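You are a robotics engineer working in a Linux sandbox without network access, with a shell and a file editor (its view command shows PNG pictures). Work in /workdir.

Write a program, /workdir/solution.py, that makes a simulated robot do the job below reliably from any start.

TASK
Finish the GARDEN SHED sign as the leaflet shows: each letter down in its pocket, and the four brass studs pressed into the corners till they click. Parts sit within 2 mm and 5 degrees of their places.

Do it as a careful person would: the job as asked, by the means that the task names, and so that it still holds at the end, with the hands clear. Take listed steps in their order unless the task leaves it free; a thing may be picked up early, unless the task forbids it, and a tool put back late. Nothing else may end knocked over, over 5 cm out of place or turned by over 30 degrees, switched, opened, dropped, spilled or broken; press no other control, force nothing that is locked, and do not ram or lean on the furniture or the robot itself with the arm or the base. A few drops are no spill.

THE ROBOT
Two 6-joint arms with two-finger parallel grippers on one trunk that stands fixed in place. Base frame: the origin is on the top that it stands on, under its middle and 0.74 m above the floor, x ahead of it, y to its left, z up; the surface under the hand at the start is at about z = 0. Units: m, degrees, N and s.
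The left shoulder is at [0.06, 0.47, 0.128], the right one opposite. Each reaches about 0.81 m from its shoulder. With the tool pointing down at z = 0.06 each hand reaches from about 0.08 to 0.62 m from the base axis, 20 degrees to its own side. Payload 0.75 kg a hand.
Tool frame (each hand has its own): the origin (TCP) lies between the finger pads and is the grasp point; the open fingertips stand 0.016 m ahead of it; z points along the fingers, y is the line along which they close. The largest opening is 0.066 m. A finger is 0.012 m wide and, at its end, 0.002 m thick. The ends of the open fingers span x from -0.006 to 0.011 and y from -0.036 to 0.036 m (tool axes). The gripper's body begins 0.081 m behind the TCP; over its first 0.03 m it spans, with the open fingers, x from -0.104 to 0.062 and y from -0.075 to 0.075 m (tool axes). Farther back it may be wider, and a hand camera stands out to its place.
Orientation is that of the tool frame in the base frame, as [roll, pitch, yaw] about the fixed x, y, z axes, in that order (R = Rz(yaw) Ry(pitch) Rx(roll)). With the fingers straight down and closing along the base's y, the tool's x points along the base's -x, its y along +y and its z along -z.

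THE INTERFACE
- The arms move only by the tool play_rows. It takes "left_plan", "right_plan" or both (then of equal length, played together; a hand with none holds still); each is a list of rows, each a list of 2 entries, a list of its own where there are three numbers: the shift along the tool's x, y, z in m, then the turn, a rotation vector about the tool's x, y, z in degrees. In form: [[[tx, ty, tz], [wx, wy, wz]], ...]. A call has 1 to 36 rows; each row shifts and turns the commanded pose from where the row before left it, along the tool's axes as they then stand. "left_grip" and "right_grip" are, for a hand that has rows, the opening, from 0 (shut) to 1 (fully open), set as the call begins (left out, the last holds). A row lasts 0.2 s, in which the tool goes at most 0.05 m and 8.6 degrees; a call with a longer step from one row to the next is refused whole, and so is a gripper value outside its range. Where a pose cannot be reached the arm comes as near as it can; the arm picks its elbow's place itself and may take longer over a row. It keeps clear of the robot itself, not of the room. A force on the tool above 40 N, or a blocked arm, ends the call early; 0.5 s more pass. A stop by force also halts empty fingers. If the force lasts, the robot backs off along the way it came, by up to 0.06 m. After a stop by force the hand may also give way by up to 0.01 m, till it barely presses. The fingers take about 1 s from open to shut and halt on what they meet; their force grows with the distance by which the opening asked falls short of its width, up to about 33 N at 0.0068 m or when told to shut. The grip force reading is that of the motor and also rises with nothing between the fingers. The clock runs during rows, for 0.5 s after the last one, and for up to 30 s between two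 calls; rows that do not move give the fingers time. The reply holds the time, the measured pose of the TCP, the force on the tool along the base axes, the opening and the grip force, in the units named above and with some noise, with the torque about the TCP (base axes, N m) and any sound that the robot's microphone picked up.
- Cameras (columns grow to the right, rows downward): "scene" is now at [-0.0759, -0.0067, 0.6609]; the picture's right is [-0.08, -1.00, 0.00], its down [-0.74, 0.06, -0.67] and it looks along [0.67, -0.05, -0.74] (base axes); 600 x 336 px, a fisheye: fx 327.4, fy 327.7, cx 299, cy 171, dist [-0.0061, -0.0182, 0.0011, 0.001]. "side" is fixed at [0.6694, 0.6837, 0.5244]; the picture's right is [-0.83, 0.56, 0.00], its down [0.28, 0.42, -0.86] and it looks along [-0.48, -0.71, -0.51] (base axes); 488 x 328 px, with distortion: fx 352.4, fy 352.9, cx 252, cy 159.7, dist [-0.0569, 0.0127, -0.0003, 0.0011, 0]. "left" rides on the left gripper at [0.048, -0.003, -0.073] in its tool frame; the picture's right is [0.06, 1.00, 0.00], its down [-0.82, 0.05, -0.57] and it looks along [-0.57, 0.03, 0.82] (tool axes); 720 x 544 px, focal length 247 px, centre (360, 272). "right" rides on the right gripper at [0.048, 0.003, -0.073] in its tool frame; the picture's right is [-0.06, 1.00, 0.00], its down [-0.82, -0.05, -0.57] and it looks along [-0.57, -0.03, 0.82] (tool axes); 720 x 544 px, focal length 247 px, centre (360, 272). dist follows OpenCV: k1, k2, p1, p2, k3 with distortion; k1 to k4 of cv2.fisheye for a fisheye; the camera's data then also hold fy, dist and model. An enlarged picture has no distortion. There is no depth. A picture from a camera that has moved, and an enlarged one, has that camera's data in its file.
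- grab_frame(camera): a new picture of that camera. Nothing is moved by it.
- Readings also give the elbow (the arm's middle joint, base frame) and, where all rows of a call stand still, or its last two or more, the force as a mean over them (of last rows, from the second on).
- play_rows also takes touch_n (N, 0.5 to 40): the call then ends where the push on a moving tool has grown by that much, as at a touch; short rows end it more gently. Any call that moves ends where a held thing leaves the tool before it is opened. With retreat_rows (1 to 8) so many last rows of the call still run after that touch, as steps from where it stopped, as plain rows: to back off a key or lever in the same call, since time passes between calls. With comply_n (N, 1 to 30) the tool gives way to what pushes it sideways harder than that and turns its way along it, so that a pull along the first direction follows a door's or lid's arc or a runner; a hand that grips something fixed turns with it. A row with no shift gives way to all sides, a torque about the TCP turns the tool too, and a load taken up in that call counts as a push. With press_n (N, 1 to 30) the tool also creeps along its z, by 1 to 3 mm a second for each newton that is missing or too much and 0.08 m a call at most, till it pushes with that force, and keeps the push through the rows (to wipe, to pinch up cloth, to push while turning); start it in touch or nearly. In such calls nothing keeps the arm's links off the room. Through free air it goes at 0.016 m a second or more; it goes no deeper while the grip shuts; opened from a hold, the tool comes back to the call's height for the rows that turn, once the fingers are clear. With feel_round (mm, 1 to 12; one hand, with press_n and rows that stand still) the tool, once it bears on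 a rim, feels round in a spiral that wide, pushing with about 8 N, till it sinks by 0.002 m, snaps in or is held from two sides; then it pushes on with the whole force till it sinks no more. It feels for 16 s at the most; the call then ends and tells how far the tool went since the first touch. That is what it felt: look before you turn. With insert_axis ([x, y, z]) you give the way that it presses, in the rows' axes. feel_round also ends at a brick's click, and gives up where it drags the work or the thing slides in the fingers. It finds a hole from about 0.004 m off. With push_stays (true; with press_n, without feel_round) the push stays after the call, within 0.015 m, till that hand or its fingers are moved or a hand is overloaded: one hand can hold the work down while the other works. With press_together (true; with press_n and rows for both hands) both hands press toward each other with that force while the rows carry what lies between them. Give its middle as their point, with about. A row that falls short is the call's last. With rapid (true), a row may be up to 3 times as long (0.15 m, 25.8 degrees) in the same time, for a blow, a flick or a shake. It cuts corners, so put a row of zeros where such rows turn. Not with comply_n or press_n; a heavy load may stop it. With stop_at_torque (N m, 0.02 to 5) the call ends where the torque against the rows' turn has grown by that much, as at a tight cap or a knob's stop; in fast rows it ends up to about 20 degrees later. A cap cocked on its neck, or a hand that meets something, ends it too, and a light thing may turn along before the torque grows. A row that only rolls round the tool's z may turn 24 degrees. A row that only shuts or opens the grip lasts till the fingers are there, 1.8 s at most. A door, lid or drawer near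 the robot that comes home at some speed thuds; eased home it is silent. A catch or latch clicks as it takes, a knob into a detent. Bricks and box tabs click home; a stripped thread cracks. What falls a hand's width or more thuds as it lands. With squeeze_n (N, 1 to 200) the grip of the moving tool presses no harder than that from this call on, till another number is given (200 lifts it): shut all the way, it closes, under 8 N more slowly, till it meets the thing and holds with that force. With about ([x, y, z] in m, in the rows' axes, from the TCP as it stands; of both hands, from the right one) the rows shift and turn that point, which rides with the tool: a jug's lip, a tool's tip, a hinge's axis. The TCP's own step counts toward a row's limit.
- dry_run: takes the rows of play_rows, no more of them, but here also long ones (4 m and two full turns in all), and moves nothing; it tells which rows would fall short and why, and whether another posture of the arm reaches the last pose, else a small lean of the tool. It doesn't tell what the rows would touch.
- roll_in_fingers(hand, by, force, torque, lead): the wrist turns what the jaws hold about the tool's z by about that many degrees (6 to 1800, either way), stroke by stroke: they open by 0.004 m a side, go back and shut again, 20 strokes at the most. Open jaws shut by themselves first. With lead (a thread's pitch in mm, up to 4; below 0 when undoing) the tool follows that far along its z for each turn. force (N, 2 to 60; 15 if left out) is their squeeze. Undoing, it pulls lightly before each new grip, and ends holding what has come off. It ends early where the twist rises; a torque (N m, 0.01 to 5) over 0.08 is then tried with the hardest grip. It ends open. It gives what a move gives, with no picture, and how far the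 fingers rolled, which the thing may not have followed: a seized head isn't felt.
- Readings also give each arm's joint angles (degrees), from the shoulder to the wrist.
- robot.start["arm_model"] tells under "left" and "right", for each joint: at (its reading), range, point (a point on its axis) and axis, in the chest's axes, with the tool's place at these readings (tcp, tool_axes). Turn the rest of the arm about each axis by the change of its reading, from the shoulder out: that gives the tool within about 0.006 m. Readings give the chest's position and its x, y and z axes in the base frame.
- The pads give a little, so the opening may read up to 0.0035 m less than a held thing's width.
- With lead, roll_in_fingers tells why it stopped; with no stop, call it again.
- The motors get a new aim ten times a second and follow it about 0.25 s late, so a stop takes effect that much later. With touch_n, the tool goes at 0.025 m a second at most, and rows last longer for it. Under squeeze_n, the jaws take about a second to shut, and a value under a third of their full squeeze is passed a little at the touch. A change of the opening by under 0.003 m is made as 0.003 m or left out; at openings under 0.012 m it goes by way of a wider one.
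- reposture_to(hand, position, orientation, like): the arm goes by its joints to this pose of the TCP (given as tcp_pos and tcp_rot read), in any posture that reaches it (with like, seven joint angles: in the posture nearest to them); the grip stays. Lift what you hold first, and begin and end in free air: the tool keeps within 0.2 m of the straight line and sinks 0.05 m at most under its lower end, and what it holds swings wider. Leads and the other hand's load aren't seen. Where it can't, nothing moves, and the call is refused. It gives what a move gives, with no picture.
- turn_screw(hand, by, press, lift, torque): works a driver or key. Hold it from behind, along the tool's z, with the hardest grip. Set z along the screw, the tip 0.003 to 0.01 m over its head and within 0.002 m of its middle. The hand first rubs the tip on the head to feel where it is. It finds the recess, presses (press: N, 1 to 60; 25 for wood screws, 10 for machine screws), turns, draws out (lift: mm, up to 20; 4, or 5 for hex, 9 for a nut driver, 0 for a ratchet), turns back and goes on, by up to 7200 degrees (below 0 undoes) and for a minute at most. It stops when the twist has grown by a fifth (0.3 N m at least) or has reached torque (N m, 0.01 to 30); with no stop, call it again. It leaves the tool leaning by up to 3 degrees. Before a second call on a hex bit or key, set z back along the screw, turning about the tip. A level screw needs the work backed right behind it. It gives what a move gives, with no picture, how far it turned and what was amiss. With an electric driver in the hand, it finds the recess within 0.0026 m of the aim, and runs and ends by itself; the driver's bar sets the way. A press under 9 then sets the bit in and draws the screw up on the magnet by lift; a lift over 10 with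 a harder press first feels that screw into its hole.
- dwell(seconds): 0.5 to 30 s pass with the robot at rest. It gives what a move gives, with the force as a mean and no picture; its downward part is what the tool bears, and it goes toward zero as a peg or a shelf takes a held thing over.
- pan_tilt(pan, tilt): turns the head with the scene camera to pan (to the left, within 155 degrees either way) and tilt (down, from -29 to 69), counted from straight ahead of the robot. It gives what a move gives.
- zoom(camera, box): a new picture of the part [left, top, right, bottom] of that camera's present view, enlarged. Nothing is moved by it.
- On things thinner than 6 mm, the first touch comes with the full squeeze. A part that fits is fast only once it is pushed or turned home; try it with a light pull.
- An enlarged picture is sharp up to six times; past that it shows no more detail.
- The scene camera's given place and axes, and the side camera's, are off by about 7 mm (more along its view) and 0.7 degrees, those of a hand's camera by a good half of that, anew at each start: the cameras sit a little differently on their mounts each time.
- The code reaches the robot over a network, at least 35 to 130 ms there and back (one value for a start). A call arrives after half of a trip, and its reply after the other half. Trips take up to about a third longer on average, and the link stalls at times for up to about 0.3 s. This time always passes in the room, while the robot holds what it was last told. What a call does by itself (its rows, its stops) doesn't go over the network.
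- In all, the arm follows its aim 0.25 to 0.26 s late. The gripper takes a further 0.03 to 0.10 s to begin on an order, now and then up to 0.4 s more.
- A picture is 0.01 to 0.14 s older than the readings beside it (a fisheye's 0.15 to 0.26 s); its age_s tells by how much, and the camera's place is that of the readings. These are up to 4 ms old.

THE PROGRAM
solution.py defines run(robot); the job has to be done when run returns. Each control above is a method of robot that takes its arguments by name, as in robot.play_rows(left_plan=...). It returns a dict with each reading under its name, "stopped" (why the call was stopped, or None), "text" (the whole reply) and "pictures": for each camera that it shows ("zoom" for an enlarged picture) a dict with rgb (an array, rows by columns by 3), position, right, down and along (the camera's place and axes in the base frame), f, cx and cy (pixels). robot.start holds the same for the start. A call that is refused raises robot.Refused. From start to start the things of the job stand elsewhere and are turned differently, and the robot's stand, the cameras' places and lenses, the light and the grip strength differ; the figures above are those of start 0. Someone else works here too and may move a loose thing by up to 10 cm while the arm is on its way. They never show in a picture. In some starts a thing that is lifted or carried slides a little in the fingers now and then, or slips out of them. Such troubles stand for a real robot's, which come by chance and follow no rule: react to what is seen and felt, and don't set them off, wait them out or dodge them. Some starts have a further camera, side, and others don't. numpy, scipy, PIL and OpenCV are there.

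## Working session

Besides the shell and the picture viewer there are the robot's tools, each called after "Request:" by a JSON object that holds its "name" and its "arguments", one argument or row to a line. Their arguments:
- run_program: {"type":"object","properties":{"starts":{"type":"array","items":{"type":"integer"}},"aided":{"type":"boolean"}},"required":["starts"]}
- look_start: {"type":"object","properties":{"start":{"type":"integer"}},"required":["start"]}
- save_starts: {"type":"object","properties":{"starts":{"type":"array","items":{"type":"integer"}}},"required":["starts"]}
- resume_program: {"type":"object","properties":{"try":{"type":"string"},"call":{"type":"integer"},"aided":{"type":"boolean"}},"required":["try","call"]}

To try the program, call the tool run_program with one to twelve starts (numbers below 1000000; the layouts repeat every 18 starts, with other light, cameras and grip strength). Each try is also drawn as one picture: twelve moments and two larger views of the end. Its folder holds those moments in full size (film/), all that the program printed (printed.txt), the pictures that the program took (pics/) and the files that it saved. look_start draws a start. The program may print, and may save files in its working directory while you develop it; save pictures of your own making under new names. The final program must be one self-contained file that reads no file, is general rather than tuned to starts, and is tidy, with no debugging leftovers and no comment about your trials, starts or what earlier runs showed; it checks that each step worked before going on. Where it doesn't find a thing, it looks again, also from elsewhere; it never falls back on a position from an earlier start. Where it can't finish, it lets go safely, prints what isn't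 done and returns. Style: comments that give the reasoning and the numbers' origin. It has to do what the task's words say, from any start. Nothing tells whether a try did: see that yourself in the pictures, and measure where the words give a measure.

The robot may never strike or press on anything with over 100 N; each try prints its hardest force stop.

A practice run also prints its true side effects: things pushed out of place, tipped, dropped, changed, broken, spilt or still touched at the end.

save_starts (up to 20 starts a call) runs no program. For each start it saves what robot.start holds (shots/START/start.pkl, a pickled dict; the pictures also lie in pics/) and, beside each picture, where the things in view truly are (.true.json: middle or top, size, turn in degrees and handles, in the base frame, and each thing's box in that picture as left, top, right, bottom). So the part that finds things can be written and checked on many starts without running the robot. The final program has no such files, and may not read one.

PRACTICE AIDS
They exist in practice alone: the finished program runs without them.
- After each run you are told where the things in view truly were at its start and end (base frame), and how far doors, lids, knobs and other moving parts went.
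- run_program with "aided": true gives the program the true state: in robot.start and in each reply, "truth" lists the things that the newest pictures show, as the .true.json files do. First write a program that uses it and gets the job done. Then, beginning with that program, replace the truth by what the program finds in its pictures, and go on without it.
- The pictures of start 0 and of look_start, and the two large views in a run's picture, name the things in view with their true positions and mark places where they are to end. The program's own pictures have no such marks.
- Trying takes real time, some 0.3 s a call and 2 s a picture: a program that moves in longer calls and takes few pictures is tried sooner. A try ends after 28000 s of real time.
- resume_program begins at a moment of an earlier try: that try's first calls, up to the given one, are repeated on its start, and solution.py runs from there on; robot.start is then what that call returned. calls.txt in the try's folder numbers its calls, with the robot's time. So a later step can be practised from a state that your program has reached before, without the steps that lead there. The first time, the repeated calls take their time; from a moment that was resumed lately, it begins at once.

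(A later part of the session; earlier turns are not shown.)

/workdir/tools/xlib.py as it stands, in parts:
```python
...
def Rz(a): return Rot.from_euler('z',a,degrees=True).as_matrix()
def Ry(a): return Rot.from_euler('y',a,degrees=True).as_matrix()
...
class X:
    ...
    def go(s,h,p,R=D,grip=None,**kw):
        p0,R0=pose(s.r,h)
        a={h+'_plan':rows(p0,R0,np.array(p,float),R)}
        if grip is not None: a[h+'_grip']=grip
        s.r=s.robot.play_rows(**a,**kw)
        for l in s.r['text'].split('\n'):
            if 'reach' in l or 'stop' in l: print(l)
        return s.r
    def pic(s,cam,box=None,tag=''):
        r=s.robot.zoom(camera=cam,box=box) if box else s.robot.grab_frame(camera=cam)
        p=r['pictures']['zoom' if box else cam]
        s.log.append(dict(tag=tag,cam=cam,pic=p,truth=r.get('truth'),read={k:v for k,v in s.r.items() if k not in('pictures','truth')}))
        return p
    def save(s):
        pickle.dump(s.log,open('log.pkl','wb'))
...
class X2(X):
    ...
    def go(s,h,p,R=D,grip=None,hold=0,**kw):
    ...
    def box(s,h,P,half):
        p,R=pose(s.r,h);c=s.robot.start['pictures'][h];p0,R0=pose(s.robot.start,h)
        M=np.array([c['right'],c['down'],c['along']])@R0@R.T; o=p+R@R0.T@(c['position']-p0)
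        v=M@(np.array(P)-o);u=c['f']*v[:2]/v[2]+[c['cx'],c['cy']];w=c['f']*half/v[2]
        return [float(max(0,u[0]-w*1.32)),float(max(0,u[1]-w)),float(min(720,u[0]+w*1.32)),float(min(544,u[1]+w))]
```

View /workdir/v/a.png

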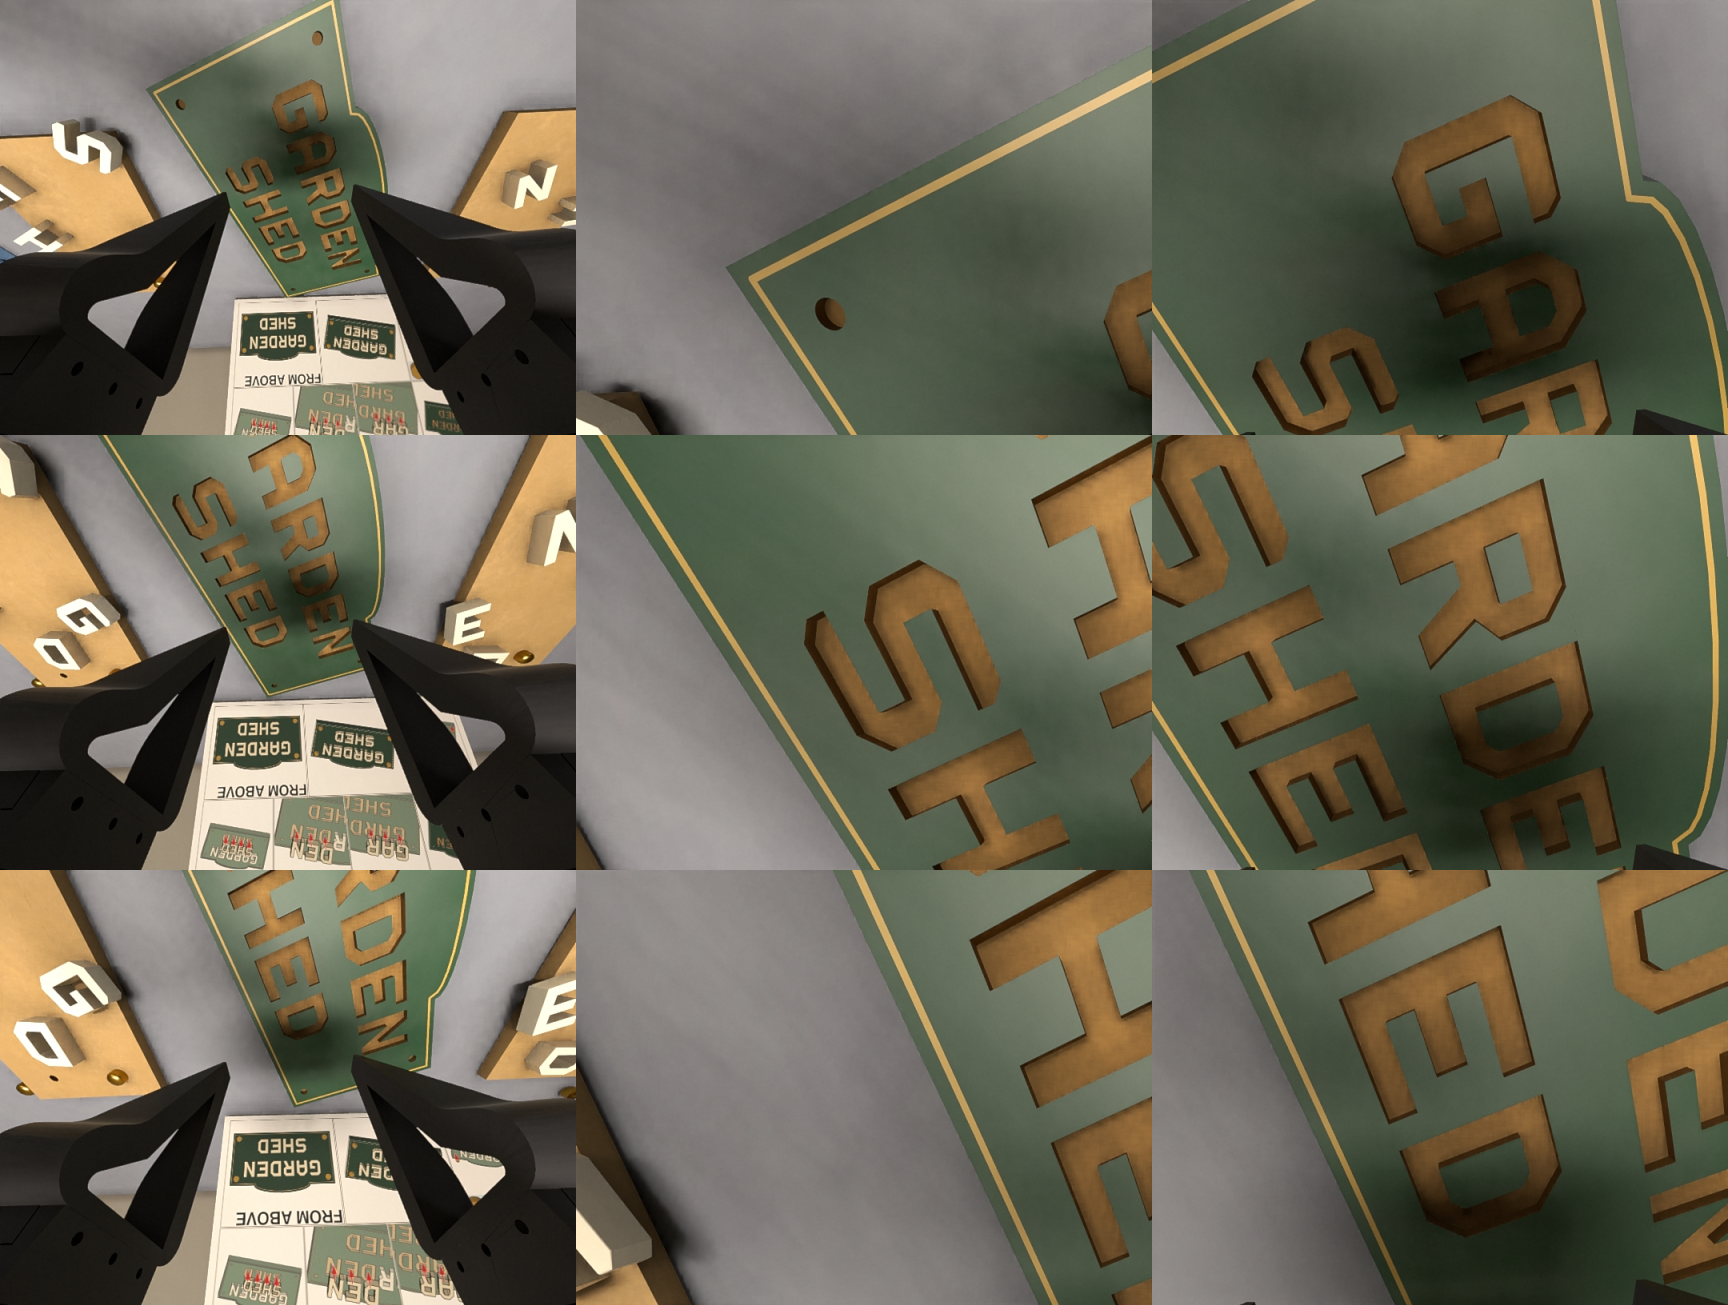

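```bash
cd /workdir; cat > tools/a4.py <<'E'
import sys;sys.path.insert(0,'tools')
from xlib import *
L=pickle.load(open('runs/003_start0/log.pkl','rb'))
P=[l['pic'] for l in L if l['tag']=='full']
p=P[2]
# corners read off the picture
uv=np.array([[666,718-544],[108,723-544],[158,943-544],[617,955-544]],float)
from scipy.optimize import least_squares
K=np.array([[p['f'],0,p['cx']],[0,p['f'],p['cy']],[0,0,1]])
def res(x):
    X=np.array([[-168,0,0],[168,0,0],[168,x[6],0],[-168,x[6],0]],float)
    return (cv2.projectPoints(X,x[:3],x[3:6],K,None)[0][:,0]-uv).ravel()
X=np.array([[-168,0,0],[168,0,0],[168,165,0],[-168,165,0]],float)
ok,rv,tv=cv2.solvePnP(X,uv,K,None,flags=cv2.SOLVEPNP_IPPE)
r=least_squares(res,np.r_[rv[:,0],tv[:,0],165]);print(r.x,r.fun)
R=cv2.Rodrigues(r.x[:3])[0];t=r.x[3:6]
out=[]
for p in (P[2],):
    H=K@np.c_[R[:,0],R[:,1],t]@np.array([[.25,0,-180],[0,-.25,200],[0,0,1]])
    im=cv2.warpPerspective(p['rgb'][:,:,::-1],H,(1440,840),flags=cv2.INTER_CUBIC|cv2.WARP_INVERSE_MAP)
    for x in range(-160,180,20): cv2.line(im,((x+180)*4,0),((x+180)*4,840),(255,255,0),1);cv2.putText(im,str(x),((x+180)*4,12),0,.4,(0,255,255))
    for y in range(0,200,20): cv2.line(im,(0,(200-y)*4),(1440,(200-y)*4),(255,255,0),1);cv2.putText(im,str(y),(0,(200-y)*4),0,.4,(0,255,255))
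    cv2.imwrite('v/a.png',im)
E
python3 tools/a4.py
```

```text
[ -0.0052  -3.0884  -0.3121  10.8197 -57.6547 149.6512 158.2677] [ 2.3239 -1.3399  2.9701  1.4606 -3.5507  1.2979 -2.8575 -1.2134]
```

View /workdir/v/a.png

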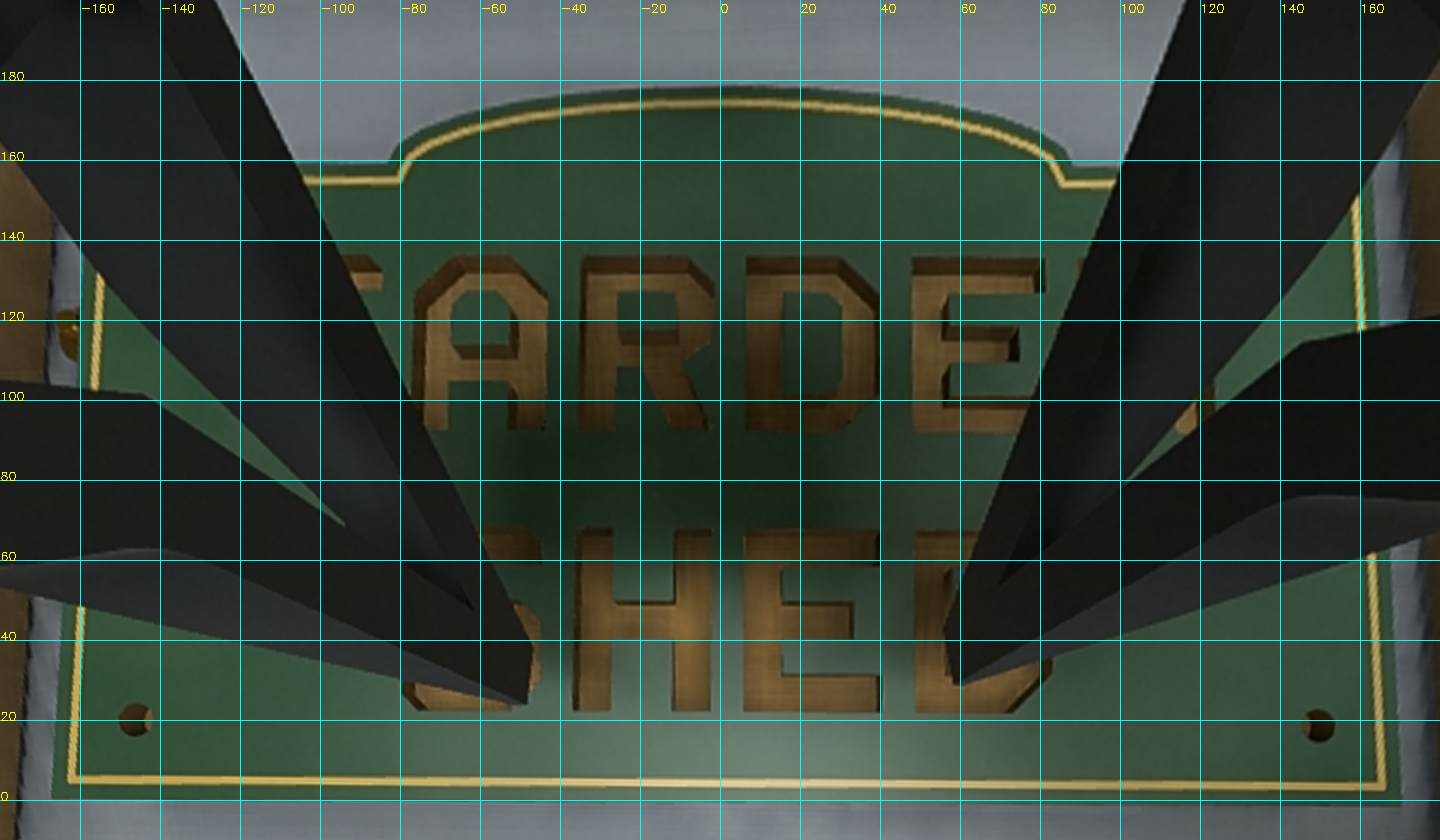

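View /workdir/v/b.png

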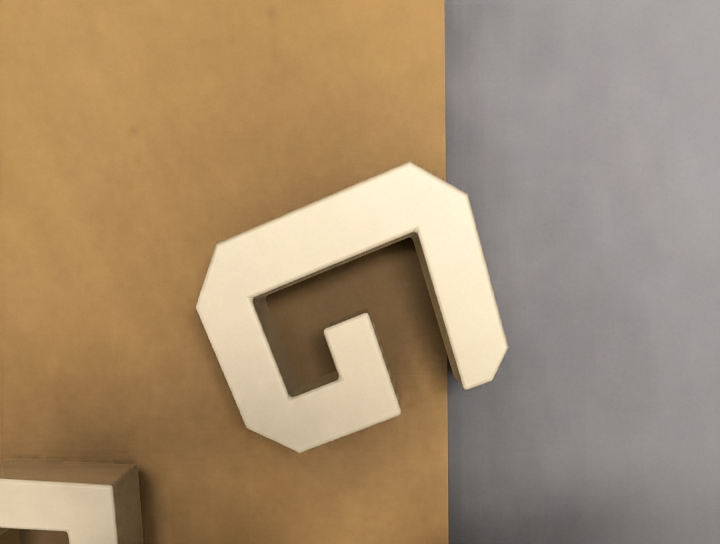

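```bash
cd /workdir; python3 -c "
import cv2,numpy as np,pickle
L=pickle.load(open('runs/004_start1/log.pkl','rb'))
P=[l['pic']['rgb'][:,:,::-1] for l in L if l['tag']=='pl']
G=[l['pic']['rgb'][:,:,::-1] for l in L if l['tag']=='Gb'][0]
A=[l['pic']['rgb'][:,:,::-1] for l in L if l['tag']=='Ab'][0]
S=[pickle.load(open(f'shots/{s}/start.pkl','rb'))['pictures']['left']['rgb'][:,:,::-1] for s in (0,6)]
c=[P[6][80:160,220:320],P[11][200:280,280:380],G[130:210,200:300],A[130:210,200:300],S[0][140:220,420:520],S[1][120:200,100:200]]
c=[cv2.resize(x,None,fx=6,fy=6,interpolation=cv2.INTER_NEAREST) for x in c]
cv2.imwrite('v/a.png',np.vstack([np.hstack(c[:3]),np.hstack(c[3:])]))
print(P[11][240,290:310].T)
print(P[6][120,230:260].T)
"
```

```text
[[76 76 78 78 77 75 76 76 78 78 77 77 77 79 77 77 78 79 79 77]
 [93 93 94 95 94 92 93 93 94 95 94 94 94 95 94 94 94 95 96 94]
 [83 83 85 85 84 83 83 84 84 85 85 84 84 85 85 84 84 86 86 85]]
[[ 80  80  86  88  33   3   0   8  43  50  46  43  44  44  45  48  50  51
   53  52  50  50  51  49  47  47  46  47  49  49]
 [ 98  98 102 104  49  19  18  31  74  86  84  81  82  84  87  90  92  94
   96  96  96  94  93  91  89  88  87  89  91  91]
 [ 87  88  93  99  50  28  34  53 100 115 115 114 116 118 122 125 129 131
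  133 133 132 131 130 127 124 123 123 124 126 126]]
```

View /workdir/v/a.png

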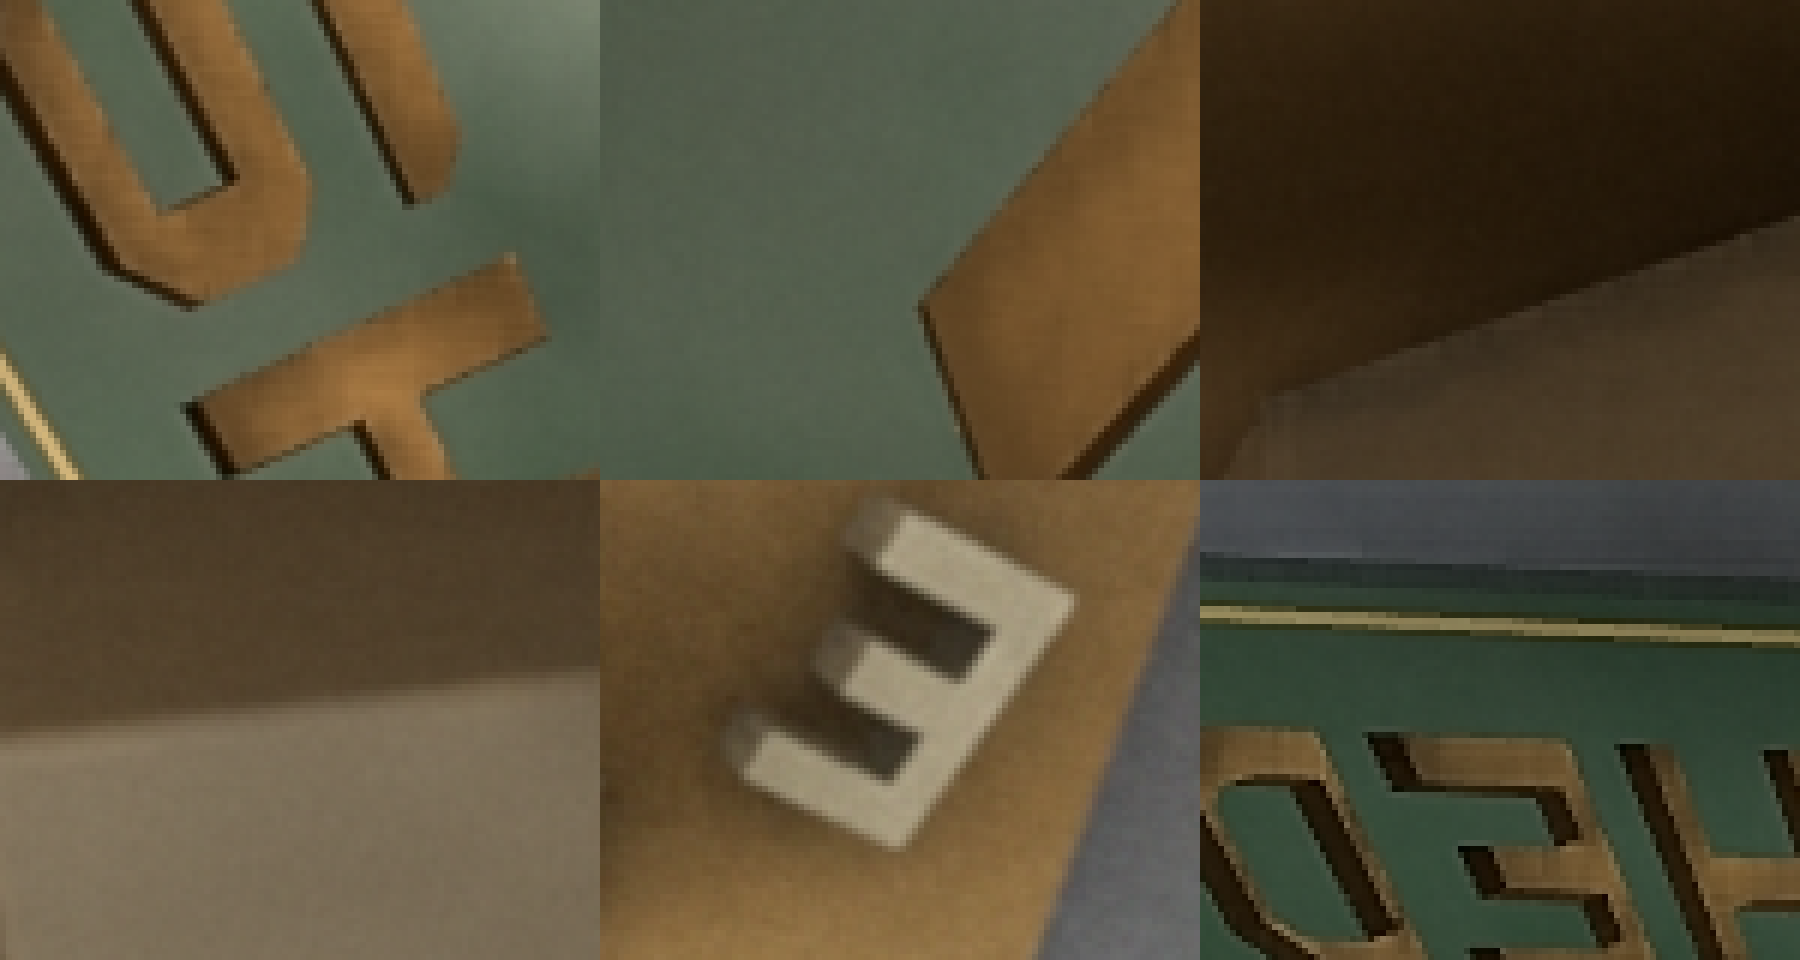

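```bash
cd /workdir; cat > tools/a5.py <<'E'
import sys;sys.path.insert(0,'tools')
from xlib import *
from scipy.optimize import least_squares
OUT={
'A':[[(0,0),(9,0),(9,13),(25,13),(25,0),(34,0),(34,36),(24,46),(10,46),(0,36)],[(9,22),(9,33),(13,37),(21,37),(25,33),(25,22)]],
'D':[[(0,0),(24,0),(34,10),(34,36),(24,46),(0,46)],[(9,9),(9,37),(21,37),(25,33),(25,13),(21,9)]],
'E':[[(0,0),(34,0),(34,9),(9,9),(9,18.5),(27,18.5),(27,27.5),(9,27.5),(9,37),(34,37),(34,46),(0,46)]],
'N':[[(0,0),(9,0),(9,29),(25,0),(34,0),(34,46),(25,46),(25,17),(9,46),(0,46)]],
'R':[[(0,0),(9,0),(9,17),(16,17),(24,0),(34,0),(26,18),(34,24),(34,39),(27,46),(0,46)],[(9,26),(9,37),(25,37),(25,26)]],
'G':[[(7,0),(27,0),(34,7),(34,25),(17,25),(17,17),(25,17),(25,9),(9,9),(9,37),(34,37),(34,42),(30,46),(7,46),(0,39),(0,7)]],
'H':[[(0,0),(9,0),(9,18.5),(25,18.5),(25,0),(34,0),(34,46),(25,46),(25,27.5),(9,27.5),(9,46),(0,46)]],
'S':[[(4,0),(27,0),(34,7),(34,22),(28.5,27.5),(9,27.5),(9,37),(34,37),(34,42),(30,46),(7,46),(0,39),(0,24),(5.5,18.5),(25,18.5),(25,9),(0,9),(0,4)]]}
# samples: (kind, group id, point, normal) with parameters
names=['pitch','y1','y2','c','ga','gb','H','hx','hy0','hy1','hr']
x0=np.array([42.5,119,47,0.5,4,6,166,149,19,147,4.])
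def model(x):
    pitch,y1,y2,c,ga,gb,H,hx,hy0,hy1,hr=x
    P=[];N=[];K=[];G=[]
    def seg(a,b,off,kind,g,n=None):
        a=np.array(a,float);b=np.array(b,float);d=b-a;l=np.linalg.norm(d);d/=l;nn=np.array([d[1],-d[0]])
        for s in (np.arange(n)+.5)/n:
            P.append(a+d*(1+s*(l-2))+nn*off);N.append(nn*(1 if kind!='g-' else -1));K.append(kind[0]);G.append(g)
    for w,y in (('GARDEN',y1),('SHED',y2)):
        for i,ch in enumerate(w):
            o=np.array([(i-(len(w)-1)/2)*pitch-17,y-23])
            for li,lp in enumerate(OUT[ch]):
                for j,(a,b) in enumerate(zip(lp,lp[1:]+lp[:1])):
                    seg(o+a,o+b,c,'p',(w,i,ch,li,j),max(2,int(np.linalg.norm(np.subtract(a,b))/2)))
    for j,(a,b) in enumerate((((-160,0),(160,0)),((168,8),(168,H-8)),((160,H),(95,H)),((-95,H),(-160,H)),((-168,H-8),(-168,8)))):
        seg(a,b,-ga,'g',('gold out',j),40);seg(a,b,-gb,'g-',('gold in',j),40);seg(a,b,0,'o',('outer',j),40)
    for j,cc in enumerate(((-hx,hy0),(hx,hy0),(hx,hy1),(-hx,hy1))):
        for a in np.arange(24)*np.pi/12:
            n=np.array([np.cos(a),np.sin(a)]);P.append(cc+hr*n);N.append(n);K.append('p');G.append(('hole',j))
    return np.array(P),np.array(N),np.array(K),G
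def proj(p,T,P):
    v=np.c_[P,np.zeros(len(P))]@T[:3,:3].T+T[:3,3]
    return p['f']*v[:,:2]/np.maximum(v[:,2:],1)+[p['cx'],p['cy']]
def measure(p,T,M,reach):
    P,N,K,G=M
    im=p['rgb'].astype(np.float32)
    uv=proj(p,T,P);t=proj(p,T,P+0.1*np.c_[-N[:,1],N[:,0]])-uv;t/=np.linalg.norm(t,axis=1)[:,None]+1e-9
    n=np.c_[t[:,1],-t[:,0]];n*=np.sign(((proj(p,T,P+0.1*N)-uv)*n).sum(1))[:,None]
    s=np.arange(-reach-3,reach+3.01,0.5)
    Q=(uv[:,None]+s[None,:,None]*n[:,None]).astype(np.float32)
    val=cv2.remap(im,Q[...,0],Q[...,1],cv2.INTER_CUBIC)
    ch=(val[...,0]-val[...,1])/(val[...,0]+val[...,1]+10)
    ch2=(val[...,1]-val[...,2])/(val[...,2]+val[...,1]+10)
    sig=np.where((K=='o')[:,None],ch2-ch,ch)
    g=sig[:,4:-8]-sig[:,8:-4]
    g=g*np.exp(-0.5*(s[6:-6]/reach)**2)
    i=g.argmax(1)+6;r=np.arange(len(P))
    a=val[r,i-4];b=val[r,i+4];d=a-b
    w=np.stack([val[r,i+k] for k in range(-4,5)],1)
    fr=((w-b[:,None])*d[:,None]).sum(2)/((d*d).sum(1)[:,None]+1e-6)
    off=s[i]-2+(fr.sum(1)-0.5)*0.5
    ok=(g.max(1)>0.06)&(uv[:,0]>reach+4)&(uv[:,0]<716-reach)&(uv[:,1]>reach+4)&(uv[:,1]<540-reach)&(a.sum(1)>50)&(b[:,1]>35)&(np.abs(off-s[i])<1.2)
    return uv+off[:,None]*n,n,ok
def mkT(x):
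    T=np.eye(4);T[:3,:3]=Rot.from_rotvec(x[:3]).as_matrix();T[:3,3]=x[3:];return T
groups=[]
L=pickle.load(open('runs/004_start1/log.pkl','rb'));P=[l['pic'] for l in L if l['tag']=='pl']
for i in range(3): groups.append((P[i*6:i*6+6],[345,-57],18))
L=pickle.load(open('runs/003_start0/log.pkl','rb'));P=[l['pic'] for l in L]
for i in range(6): groups.append((P[i*2:i*2+2],[390,-55],-90))
x=x0.copy();M=model(x);X=[];X0=[]
for ps,c,yaw in groups:
    p=ps[0];C=np.array([p['right'],p['down'],p['along']]);R=C@Rz(yaw);t=C@(np.r_[c,27]+Rz(yaw)@[0,-94,0]-p['position']*1000)
    v0=np.r_[Rot.from_matrix(R).as_rotvec(),t];X0.append(v0);best=None
    for d in [(a,b) for a in (-10,-5,0,5,10) for b in(-10,-5,0,5,10)]:
        v=v0+np.r_[0,0,0,d,0]
        for reach in (10,8,6,4,3,2):
            q,n,ok=measure(p,mkT(v),M,reach)
            v=least_squares(lambda v:((proj(p,mkT(v),M[0][ok])-q[ok])*n[ok]).sum(1),v,loss='cauchy',f_scale=reach/4,max_nfev=6,x_scale=[.01]*3+[1]*3).x
        if best is None or ok.sum()>best[0]: best=(ok.sum(),v)
    X.append(best[1]);print(best[0],end=' ')
X=np.array(X)
J=np.stack([model(x0+np.eye(len(x0))[i])[0]-M[0] for i in range(len(x0))],-1);P0=M[0]
for reach in (5,4,3,3):
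    M=model(x);obs=[(gi,p)+measure(p,mkT(X[gi]),M,reach) for gi,(ps,_,_) in enumerate(groups) for p in ps]
    def res(z):
        PP=P0+J@(z[:len(x0)]-x0);XX=z[len(x0):].reshape(-1,6)
        return np.concatenate([((proj(p,mkT(XX[gi]),PP[ok])-q[ok])*n[ok]).sum(1) for gi,p,q,n,ok in obs])
    r=least_squares(res,np.r_[x,X.ravel()],loss='cauchy',f_scale=0.5,x_scale='jac',max_nfev=15)
    x=r.x[:len(x0)];X=r.x[len(x0):].reshape(-1,6)
    print(dict(zip(names,x.round(2).tolist())),np.median(np.abs(r.fun)))
# residual by edge in mm (zoomed pictures only)
M=model(x);acc={}
for gi,(ps,_,_) in enumerate(groups):
    for p in ps[1:]:
        T=mkT(X[gi]);q,n,ok=measure(p,T,M,7);u=proj(p,T,M[0]);k=((proj(p,T,M[0]+0.1*M[1])-u)*n).sum(1)/0.1
        e=((q-u)*n).sum(1)/k
        for i in np.nonzero(ok)[0]: acc.setdefault(M[3][i],[]).append(e[i])
for g,e in acc.items():
    if abs(np.median(e))>0.1 or len(g)==2: print(g,len(e),np.median(e).round(2))
for v,v0,(ps,c,yaw) in zip(X,X0,groups):
    E=np.linalg.inv(mkT(v));E0=np.linalg.inv(mkT(v0));W=Rz(yaw)
    print('cam err',(W@(E[:3,3]-E0[:3,3])).round(1),np.degrees(Rot.from_matrix(W@E[:3,:3]@E0[:3,:3].T@W.T).as_rotvec()).round(2))
pickle.dump((x,X),open('v/plq.pkl','wb'))
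out=[]
for gi in (0,8):
    p=groups[gi][0][0];T=mkT(X[gi]);K=np.array([[p['f'],0,p['cx']],[0,p['f'],p['cy']],[0,0,1]])
    H=K@T[:3][:,[0,1,3]]@np.array([[.25,0,-180],[0,-.25,200],[0,0,1]])
    im=cv2.warpPerspective(p['rgb'][:,:,::-1],H,(1440,840),flags=cv2.INTER_CUBIC|cv2.WARP_INVERSE_MAP)
    for a in M[0]: cv2.circle(im,(int((a[0]+180)*4+.5),int((200-a[1])*4+.5)),1,(0,0,255),-1)
    out.append(im)
cv2.imwrite('v/a.png',np.vstack(out))
E
time python3 tools/a5.py
```

```text
1453 1072 972 1028 1142 1061 1324 1008 1225 {'pitch': 42.98, 'y1': 118.03, 'y2': 46.03, 'c': 0.34, 'ga': 4.01, 'gb': 5.87, 'H': 166.12, 'hx': 147.95, 'hy0': 19.84, 'hy1': 145.98, 'hr': 3.94} 0.22681786232953755
{'pitch': 42.98, 'y1': 118.02, 'y2': 46.03, 'c': 0.34, 'ga': 4.02, 'gb': 5.87, 'H': 166.12, 'hx': 147.96, 'hy0': 20.01, 'hy1': 146.04, 'hr': 4.25} 0.22386897459199046
{'pitch': 42.98, 'y1': 118.03, 'y2': 46.03, 'c': 0.34, 'ga': 4.02, 'gb': 5.87, 'H': 166.12, 'hx': 147.96, 'hy0': 20.01, 'hy1': 146.04, 'hr': 4.26} 0.22310331167895128
{'pitch': 42.98, 'y1': 118.03, 'y2': 46.03, 'c': 0.34, 'ga': 4.02, 'gb': 5.87, 'H': 166.12, 'hx': 147.96, 'hy0': 20.01, 'hy1': 146.04, 'hr': 4.26} 0.22350759519994448
('gold out', 0) 176 -0.03
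('gold in', 0) 195 0.0
('outer', 0) 173 0.0
('gold out', 4) 37 -0.07
('gold in', 4) 45 0.03
('outer', 4) 35 0.01
('hole', 0) 32 0.01
('GARDEN', 0, 'G', 0, 2) 23 -0.1
('GARDEN', 0, 'G', 0, 3) 25 1.12
('GARDEN', 0, 'G', 0, 5) 12 -0.99
('GARDEN', 0, 'G', 0, 13) 3 0.17
('gold out', 3) 57 -0.04
('gold in', 3) 66 0.0
('outer', 3) 65 0.06
('hole', 3) 22 0.04
('gold out', 1) 54 0.11
('gold in', 1) 51 -0.07
('outer', 1) 53 -0.03
('hole', 2) 35 -0.0
('gold out', 2) 50 0.05
('gold in', 2) 49 -0.03
('outer', 2) 51 -0.04
('hole', 1) 67 0.0
cam err [-9.5  0.9  3.7] [ 1.05 -0.31  0.78]
cam err [-8.6  0.6  3.7] [ 0.97 -0.38  0.8 ]
cam err [-8.7  0.3  3.6] [ 0.93 -0.5   0.8 ]
cam err [ 1.4 -5.1  1. ] [-1.85  0.15  2.46]
cam err [ 1.7 -4.6  1.4] [-1.19  0.21  2.75]
cam err [ 2.5 -4.4  1.1] [-1.12  0.25  2.78]
cam err [ 4.8 -3.5  1.8] [-1.46 -0.4   2.54]
cam err [5.  0.5 1.9] [-0.97 -0.48  2.39]
cam err [1.9 2.2 0.4] [-0.43  0.37  2.34]
real	0m21.421s
user	0m25.986s
sys	0m0.315s
```

View /workdir/v/a.png

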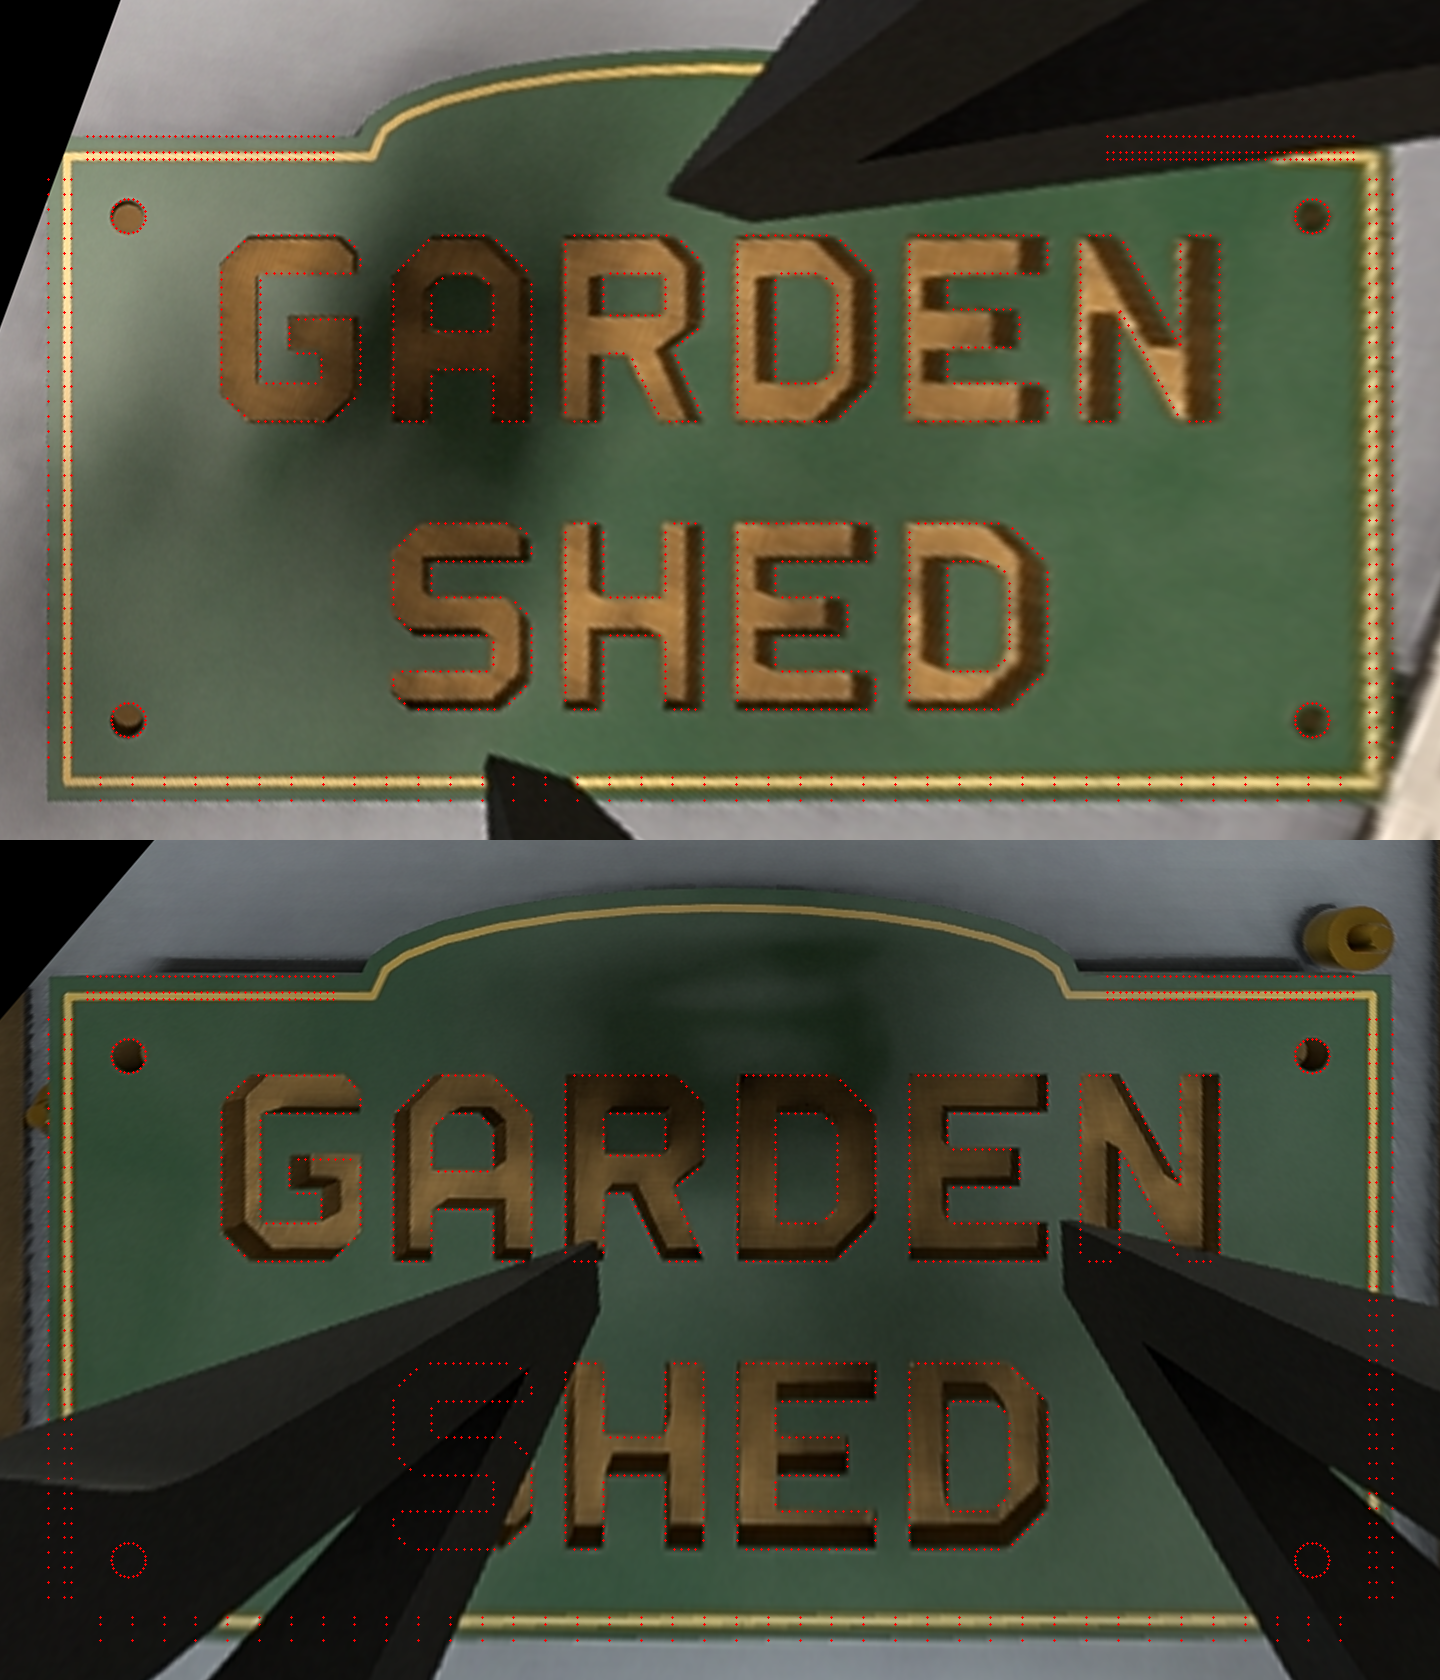

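```bash
cd /workdir; cat tools/xlib.py > solution.py; cat >> solution.py <<'E'
def fish(c,P):
    v=np.array([c['right'],c['down'],c['along']])@(np.array(P)-c['position']);r=np.hypot(*v[:2]);th=np.arctan2(r,v[2]);k=c['dist']
    return np.array([c['cx'],c['cy']])+c['f']*th*(1+k[0]*th**2+k[1]*th**4)*v[:2]/r
def run(robot):
    x=X2(robot)
    # stud close-ups
    for P,tag in (([0.455,0.326,0.009],'side'),([0.425,0.126,0.009],'down')):
        for p,R in (([-0.03,0,0.06],Ry(-10)@D),([-0.02,0,0.06],Ry(-30)@D),([0.03,0,0.06],D),([0,0.02,0.06],Rz(-90)@Ry(-20)@D)):
            x.go('left',np.add(P,p),R,hold=2)
            x.pic('left',x.box('left',P,0.028),tag=tag)
    x.go('left',[0.35,0.2,0.15])
    x.go('left',[0.15,0.4,0.2])
    P=[0.48,-0.3,0.02]
    x.go('right',[0.4,-0.3,0.15])
    for p,R in (([-0.02,0,0.05],Ry(-30)@D),([0.03,0,0.05],D)):
        x.go('right',np.add(P,p),R,hold=2)
        x.pic('right',x.box('right',P,0.028),tag='up')
    x.go('right',[0.35,-0.2,0.2])
    robot.pan_tilt(pan=0,tilt=55)
    c=robot.grab_frame(camera='scene')['pictures']['scene']
    P=np.array([0.2,0.0,0.3]);v=P-c['position'];v/=np.linalg.norm(v);z=np.array([0,1.,0]);z-=v*(z@v);z/=np.linalg.norm(z)
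    R0=np.c_[v,np.cross(z,v),z]
    for a in (0,90,180):
        R=R0@Rz(a)
        x.r=robot.reposture_to(hand='right',position=list(P),orientation=list(Rot.from_matrix(R).as_euler('xyz',degrees=True)));x.cmd['right']=(P,R)
        print(x.r['text'])
        for g in (1,0):
            x.go('right',P,R,grip=g,hold=6)
            u=fish(c,P-0.09*z);x.pic('scene',[u[0]-120,u[1]-120,u[0]+120,u[1]+120],tag='grip')
            u=fish(c,P-0.03*z);x.pic('scene',[u[0]-50,u[1]-50,u[0]+50,u[1]+50],tag='grip')
    for g in (0,0.2,0.4,0.6,0.8,1):
        x.go('right',P,R,grip=g,hold=5)
        print(g,x.r['right_opening'])
        x.pic('right',tag='fing');x.pic('right',[240,150,480,331],tag='fing')
    x.save()
E
```

```text
(no output)
```

Request:
{"name": "run_program", "arguments": {
  "starts": [0]
}}

```text
start 0: the program ran to its end; ended at 77 s after 65 calls; force stops 0; side effects: none; picture: runs/005_start0/film.png
truly, at the start (base frame, m): shed plaque middle [0.39, -0.055, 0.014], turned -90.0 degrees; cut g letter middle [0.398, -0.289, 0.026], turned 163.0 degrees; cut a letter middle [0.503, 0.186, 0.026], turned 51.0 degrees; cut r letter middle [0.258, 0.298, 0.026], turned -117.0 degrees; cut d letter middle [0.265, -0.276, 0.026], turned 81.0 degrees; cut e letter middle [0.344, 0.26, 0.026], turned -112.0 degrees; cut n letter middle [0.24, 0.2, 0.018], turned 166.0 degrees; cut s letter middle [0.288, -0.352, 0.026], turned -121.0 degrees; cut h letter middle [0.518, -0.387, 0.023], turned 116.0 degrees; cut e letter middle [0.294, -0.431, 0.019], turned 164.0 degrees; cut d letter middle [0.382, 0.193, 0.026], turned -92.0 degrees; brass corner stud middle [0.455, 0.326, 0.009], turned -179.0 degrees; brass corner stud middle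 [0.425, 0.126, 0.009], turned 171.0 degrees; brass corner stud middle [0.48, -0.3, 0.02], turned -90.0 degrees; brass corner stud middle [0.471, -0.229, 0.009], turned 28.0 degrees; letter board middle [0.38, 0.23, 0.009], turned -90.0 degrees
truly, at the end (base frame, m): shed plaque middle [0.39, -0.055, 0.014], turned -90.0 degrees; cut g letter middle [0.398, -0.289, 0.026], turned 163.0 degrees; cut a letter middle [0.503, 0.186, 0.026], turned 51.0 degrees; cut r letter middle [0.258, 0.298, 0.026], turned -117.0 degrees; cut d letter middle [0.265, -0.276, 0.026], turned 81.0 degrees; cut e letter middle [0.344, 0.26, 0.026], turned -112.0 degrees; cut n letter middle [0.24, 0.2, 0.018], turned 166.0 degrees; cut s letter middle [0.288, -0.352, 0.026], turned -121.0 degrees; cut h letter middle [0.518, -0.387, 0.023], turned 116.0 degrees; cut e letter middle [0.294, -0.431, 0.019], turned 164.0 degrees; cut d letter middle [0.382, 0.193, 0.026], turned -92.0 degrees; brass corner stud middle [0.455, 0.326, 0.009], turned -179.0 degrees; brass corner stud middle [0.425, 0.126, 0.009], turned 171.0 degrees; brass corner stud middle [0.48, -0.3, 0.02], turned -90.0 degrees; brass corner stud middle [0.471, -0.229, 0.009], turned 28.0 degrees; letter board middle [0.38, 0.23, 0.009], turned -90.0 degrees
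time_s: 39.6
left_tcp_pos: [0.1506, 0.3997, 0.2008]
left_tcp_rot: [-179.0, 0.6, -180.0]
left_force: [2.1, -3.0, 2.8]
left_torque: [-0.12, -0.12, 0.04]
left_opening: 0.066
left_gripper_force: 0.0
left_joint angles: [37.1, -49.0, 0.0, 133.1, 0.5, 94.8, 37.1]
left_elbow: [-0.089, 0.583, 0.3702]
right_tcp_pos: [0.205, 0.0043, 0.2836]
right_tcp_rot: [-93.6, 51.8, -3.3]
right_force: [4.1, 5.3, 0.1]
right_torque: [-0.12, -0.03, -0.11]
right_opening: 0.066
right_gripper_force: 0.0
right_joint angles: [62.5, -2.9, 0.0, 120.6, -50.2, -36.3, 4.7]
right_elbow: [0.0799, -0.431, 0.4309]
chest position: [-0.0002, 0.0002, 0.1279]
chest axes: [[1.0, 0.0, 0.0], [0.0, 1.0, 0.0], [0.0, 0.0, 1.0]]
head pan, tilt: [0.0, 54.9]
time_s: 47.0
left_tcp_pos: [0.1506, 0.3997, 0.2008]
left_tcp_rot: [-179.0, 0.6, -180.0]
left_force: [2.2, -2.8, 2.8]
left_torque: [-0.06, -0.06, 0.03]
left_opening: 0.066
left_gripper_force: 0.0
left_joint angles: [37.1, -49.0, 0.0, 133.2, 0.5, 94.8, 37.1]
left_elbow: [-0.089, 0.583, 0.3702]
right_tcp_pos: [0.2022, 0.0044, 0.2843]
right_tcp_rot: [92.2, 38.5, -178.7]
right_force: [1.2, 4.0, -0.5]
right_torque: [-0.17, 0.04, -0.17]
right_opening: 0.0
right_gripper_force: 26.0
right_joint angles: [62.6, -3.0, 0.0, 120.8, -49.8, -36.9, 93.9]
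right_elbow: [0.0799, -0.431, 0.4309]
chest position: [-0.0002, 0.0002, 0.1279]
chest axes: [[1.0, 0.0, 0.0], [0.0, 1.0, 0.0], [0.0, 0.0, 1.0]]
head pan, tilt: [0.0, 54.9]
time_s: 57.3
left_tcp_pos: [0.1505, 0.3997, 0.2007]
left_tcp_rot: [-179.0, 0.6, -180.0]
left_force: [2.7, -2.0, 2.7]
left_torque: [-0.1, -0.07, 0.0]
left_opening: 0.066
left_gripper_force: 0.1
left_joint angles: [37.1, -49.0, 0.0, 133.2, 0.5, 94.8, 37.1]
left_elbow: [-0.089, 0.583, 0.3702]
right_tcp_pos: [0.2017, 0.0043, 0.2838]
right_tcp_rot: [93.2, -52.4, 177.6]
right_force: [1.8, 3.6, -0.8]
right_torque: [0.12, 0.01, 0.14]
right_opening: 0.0
right_gripper_force: 26.3
right_joint angles: [62.6, -3.0, 0.0, 120.8, -50.2, -37.0, -174.8]
right_elbow: [0.0799, -0.431, 0.4309]
chest position: [-0.0002, 0.0002, 0.1279]
chest axes: [[1.0, 0.0, 0.0], [0.0, 1.0, 0.0], [0.0, 0.0, 1.0]]
head pan, tilt: [0.0, 54.9]
0 0.0
0.2 0.013
0.4 0.026
0.6 0.04
0.8 0.053
1 0.066
```

```bash
cd /workdir; python3 -c "
import cv2,numpy as np,pickle
L=pickle.load(open('runs/005_start0/log.pkl','rb'))
a=[cv2.resize(l['pic']['rgb'][:,:,::-1],None,fx=0.6,fy=0.6,interpolation=cv2.INTER_AREA) for l in L if l['tag'] in ('side','down','up')]
a+=[a[0]*0]*2
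cv2.imwrite('v/a.png',np.vstack([np.hstack(a[i*4:i*4+4]) for i in range(3)]))
a=[l['pic']['rgb'][:,:,::-1] for l in L if l['tag'] in ('grip',)]
g=lambda x:(255*(x/255.)**0.6).astype(np.uint8)
cv2.imwrite('v/b.png',g(np.vstack([np.hstack([a[0],a[4],a[8]]),np.hstack([a[1],a[5],a[11]])])))
"
```

```text
(no output)
```

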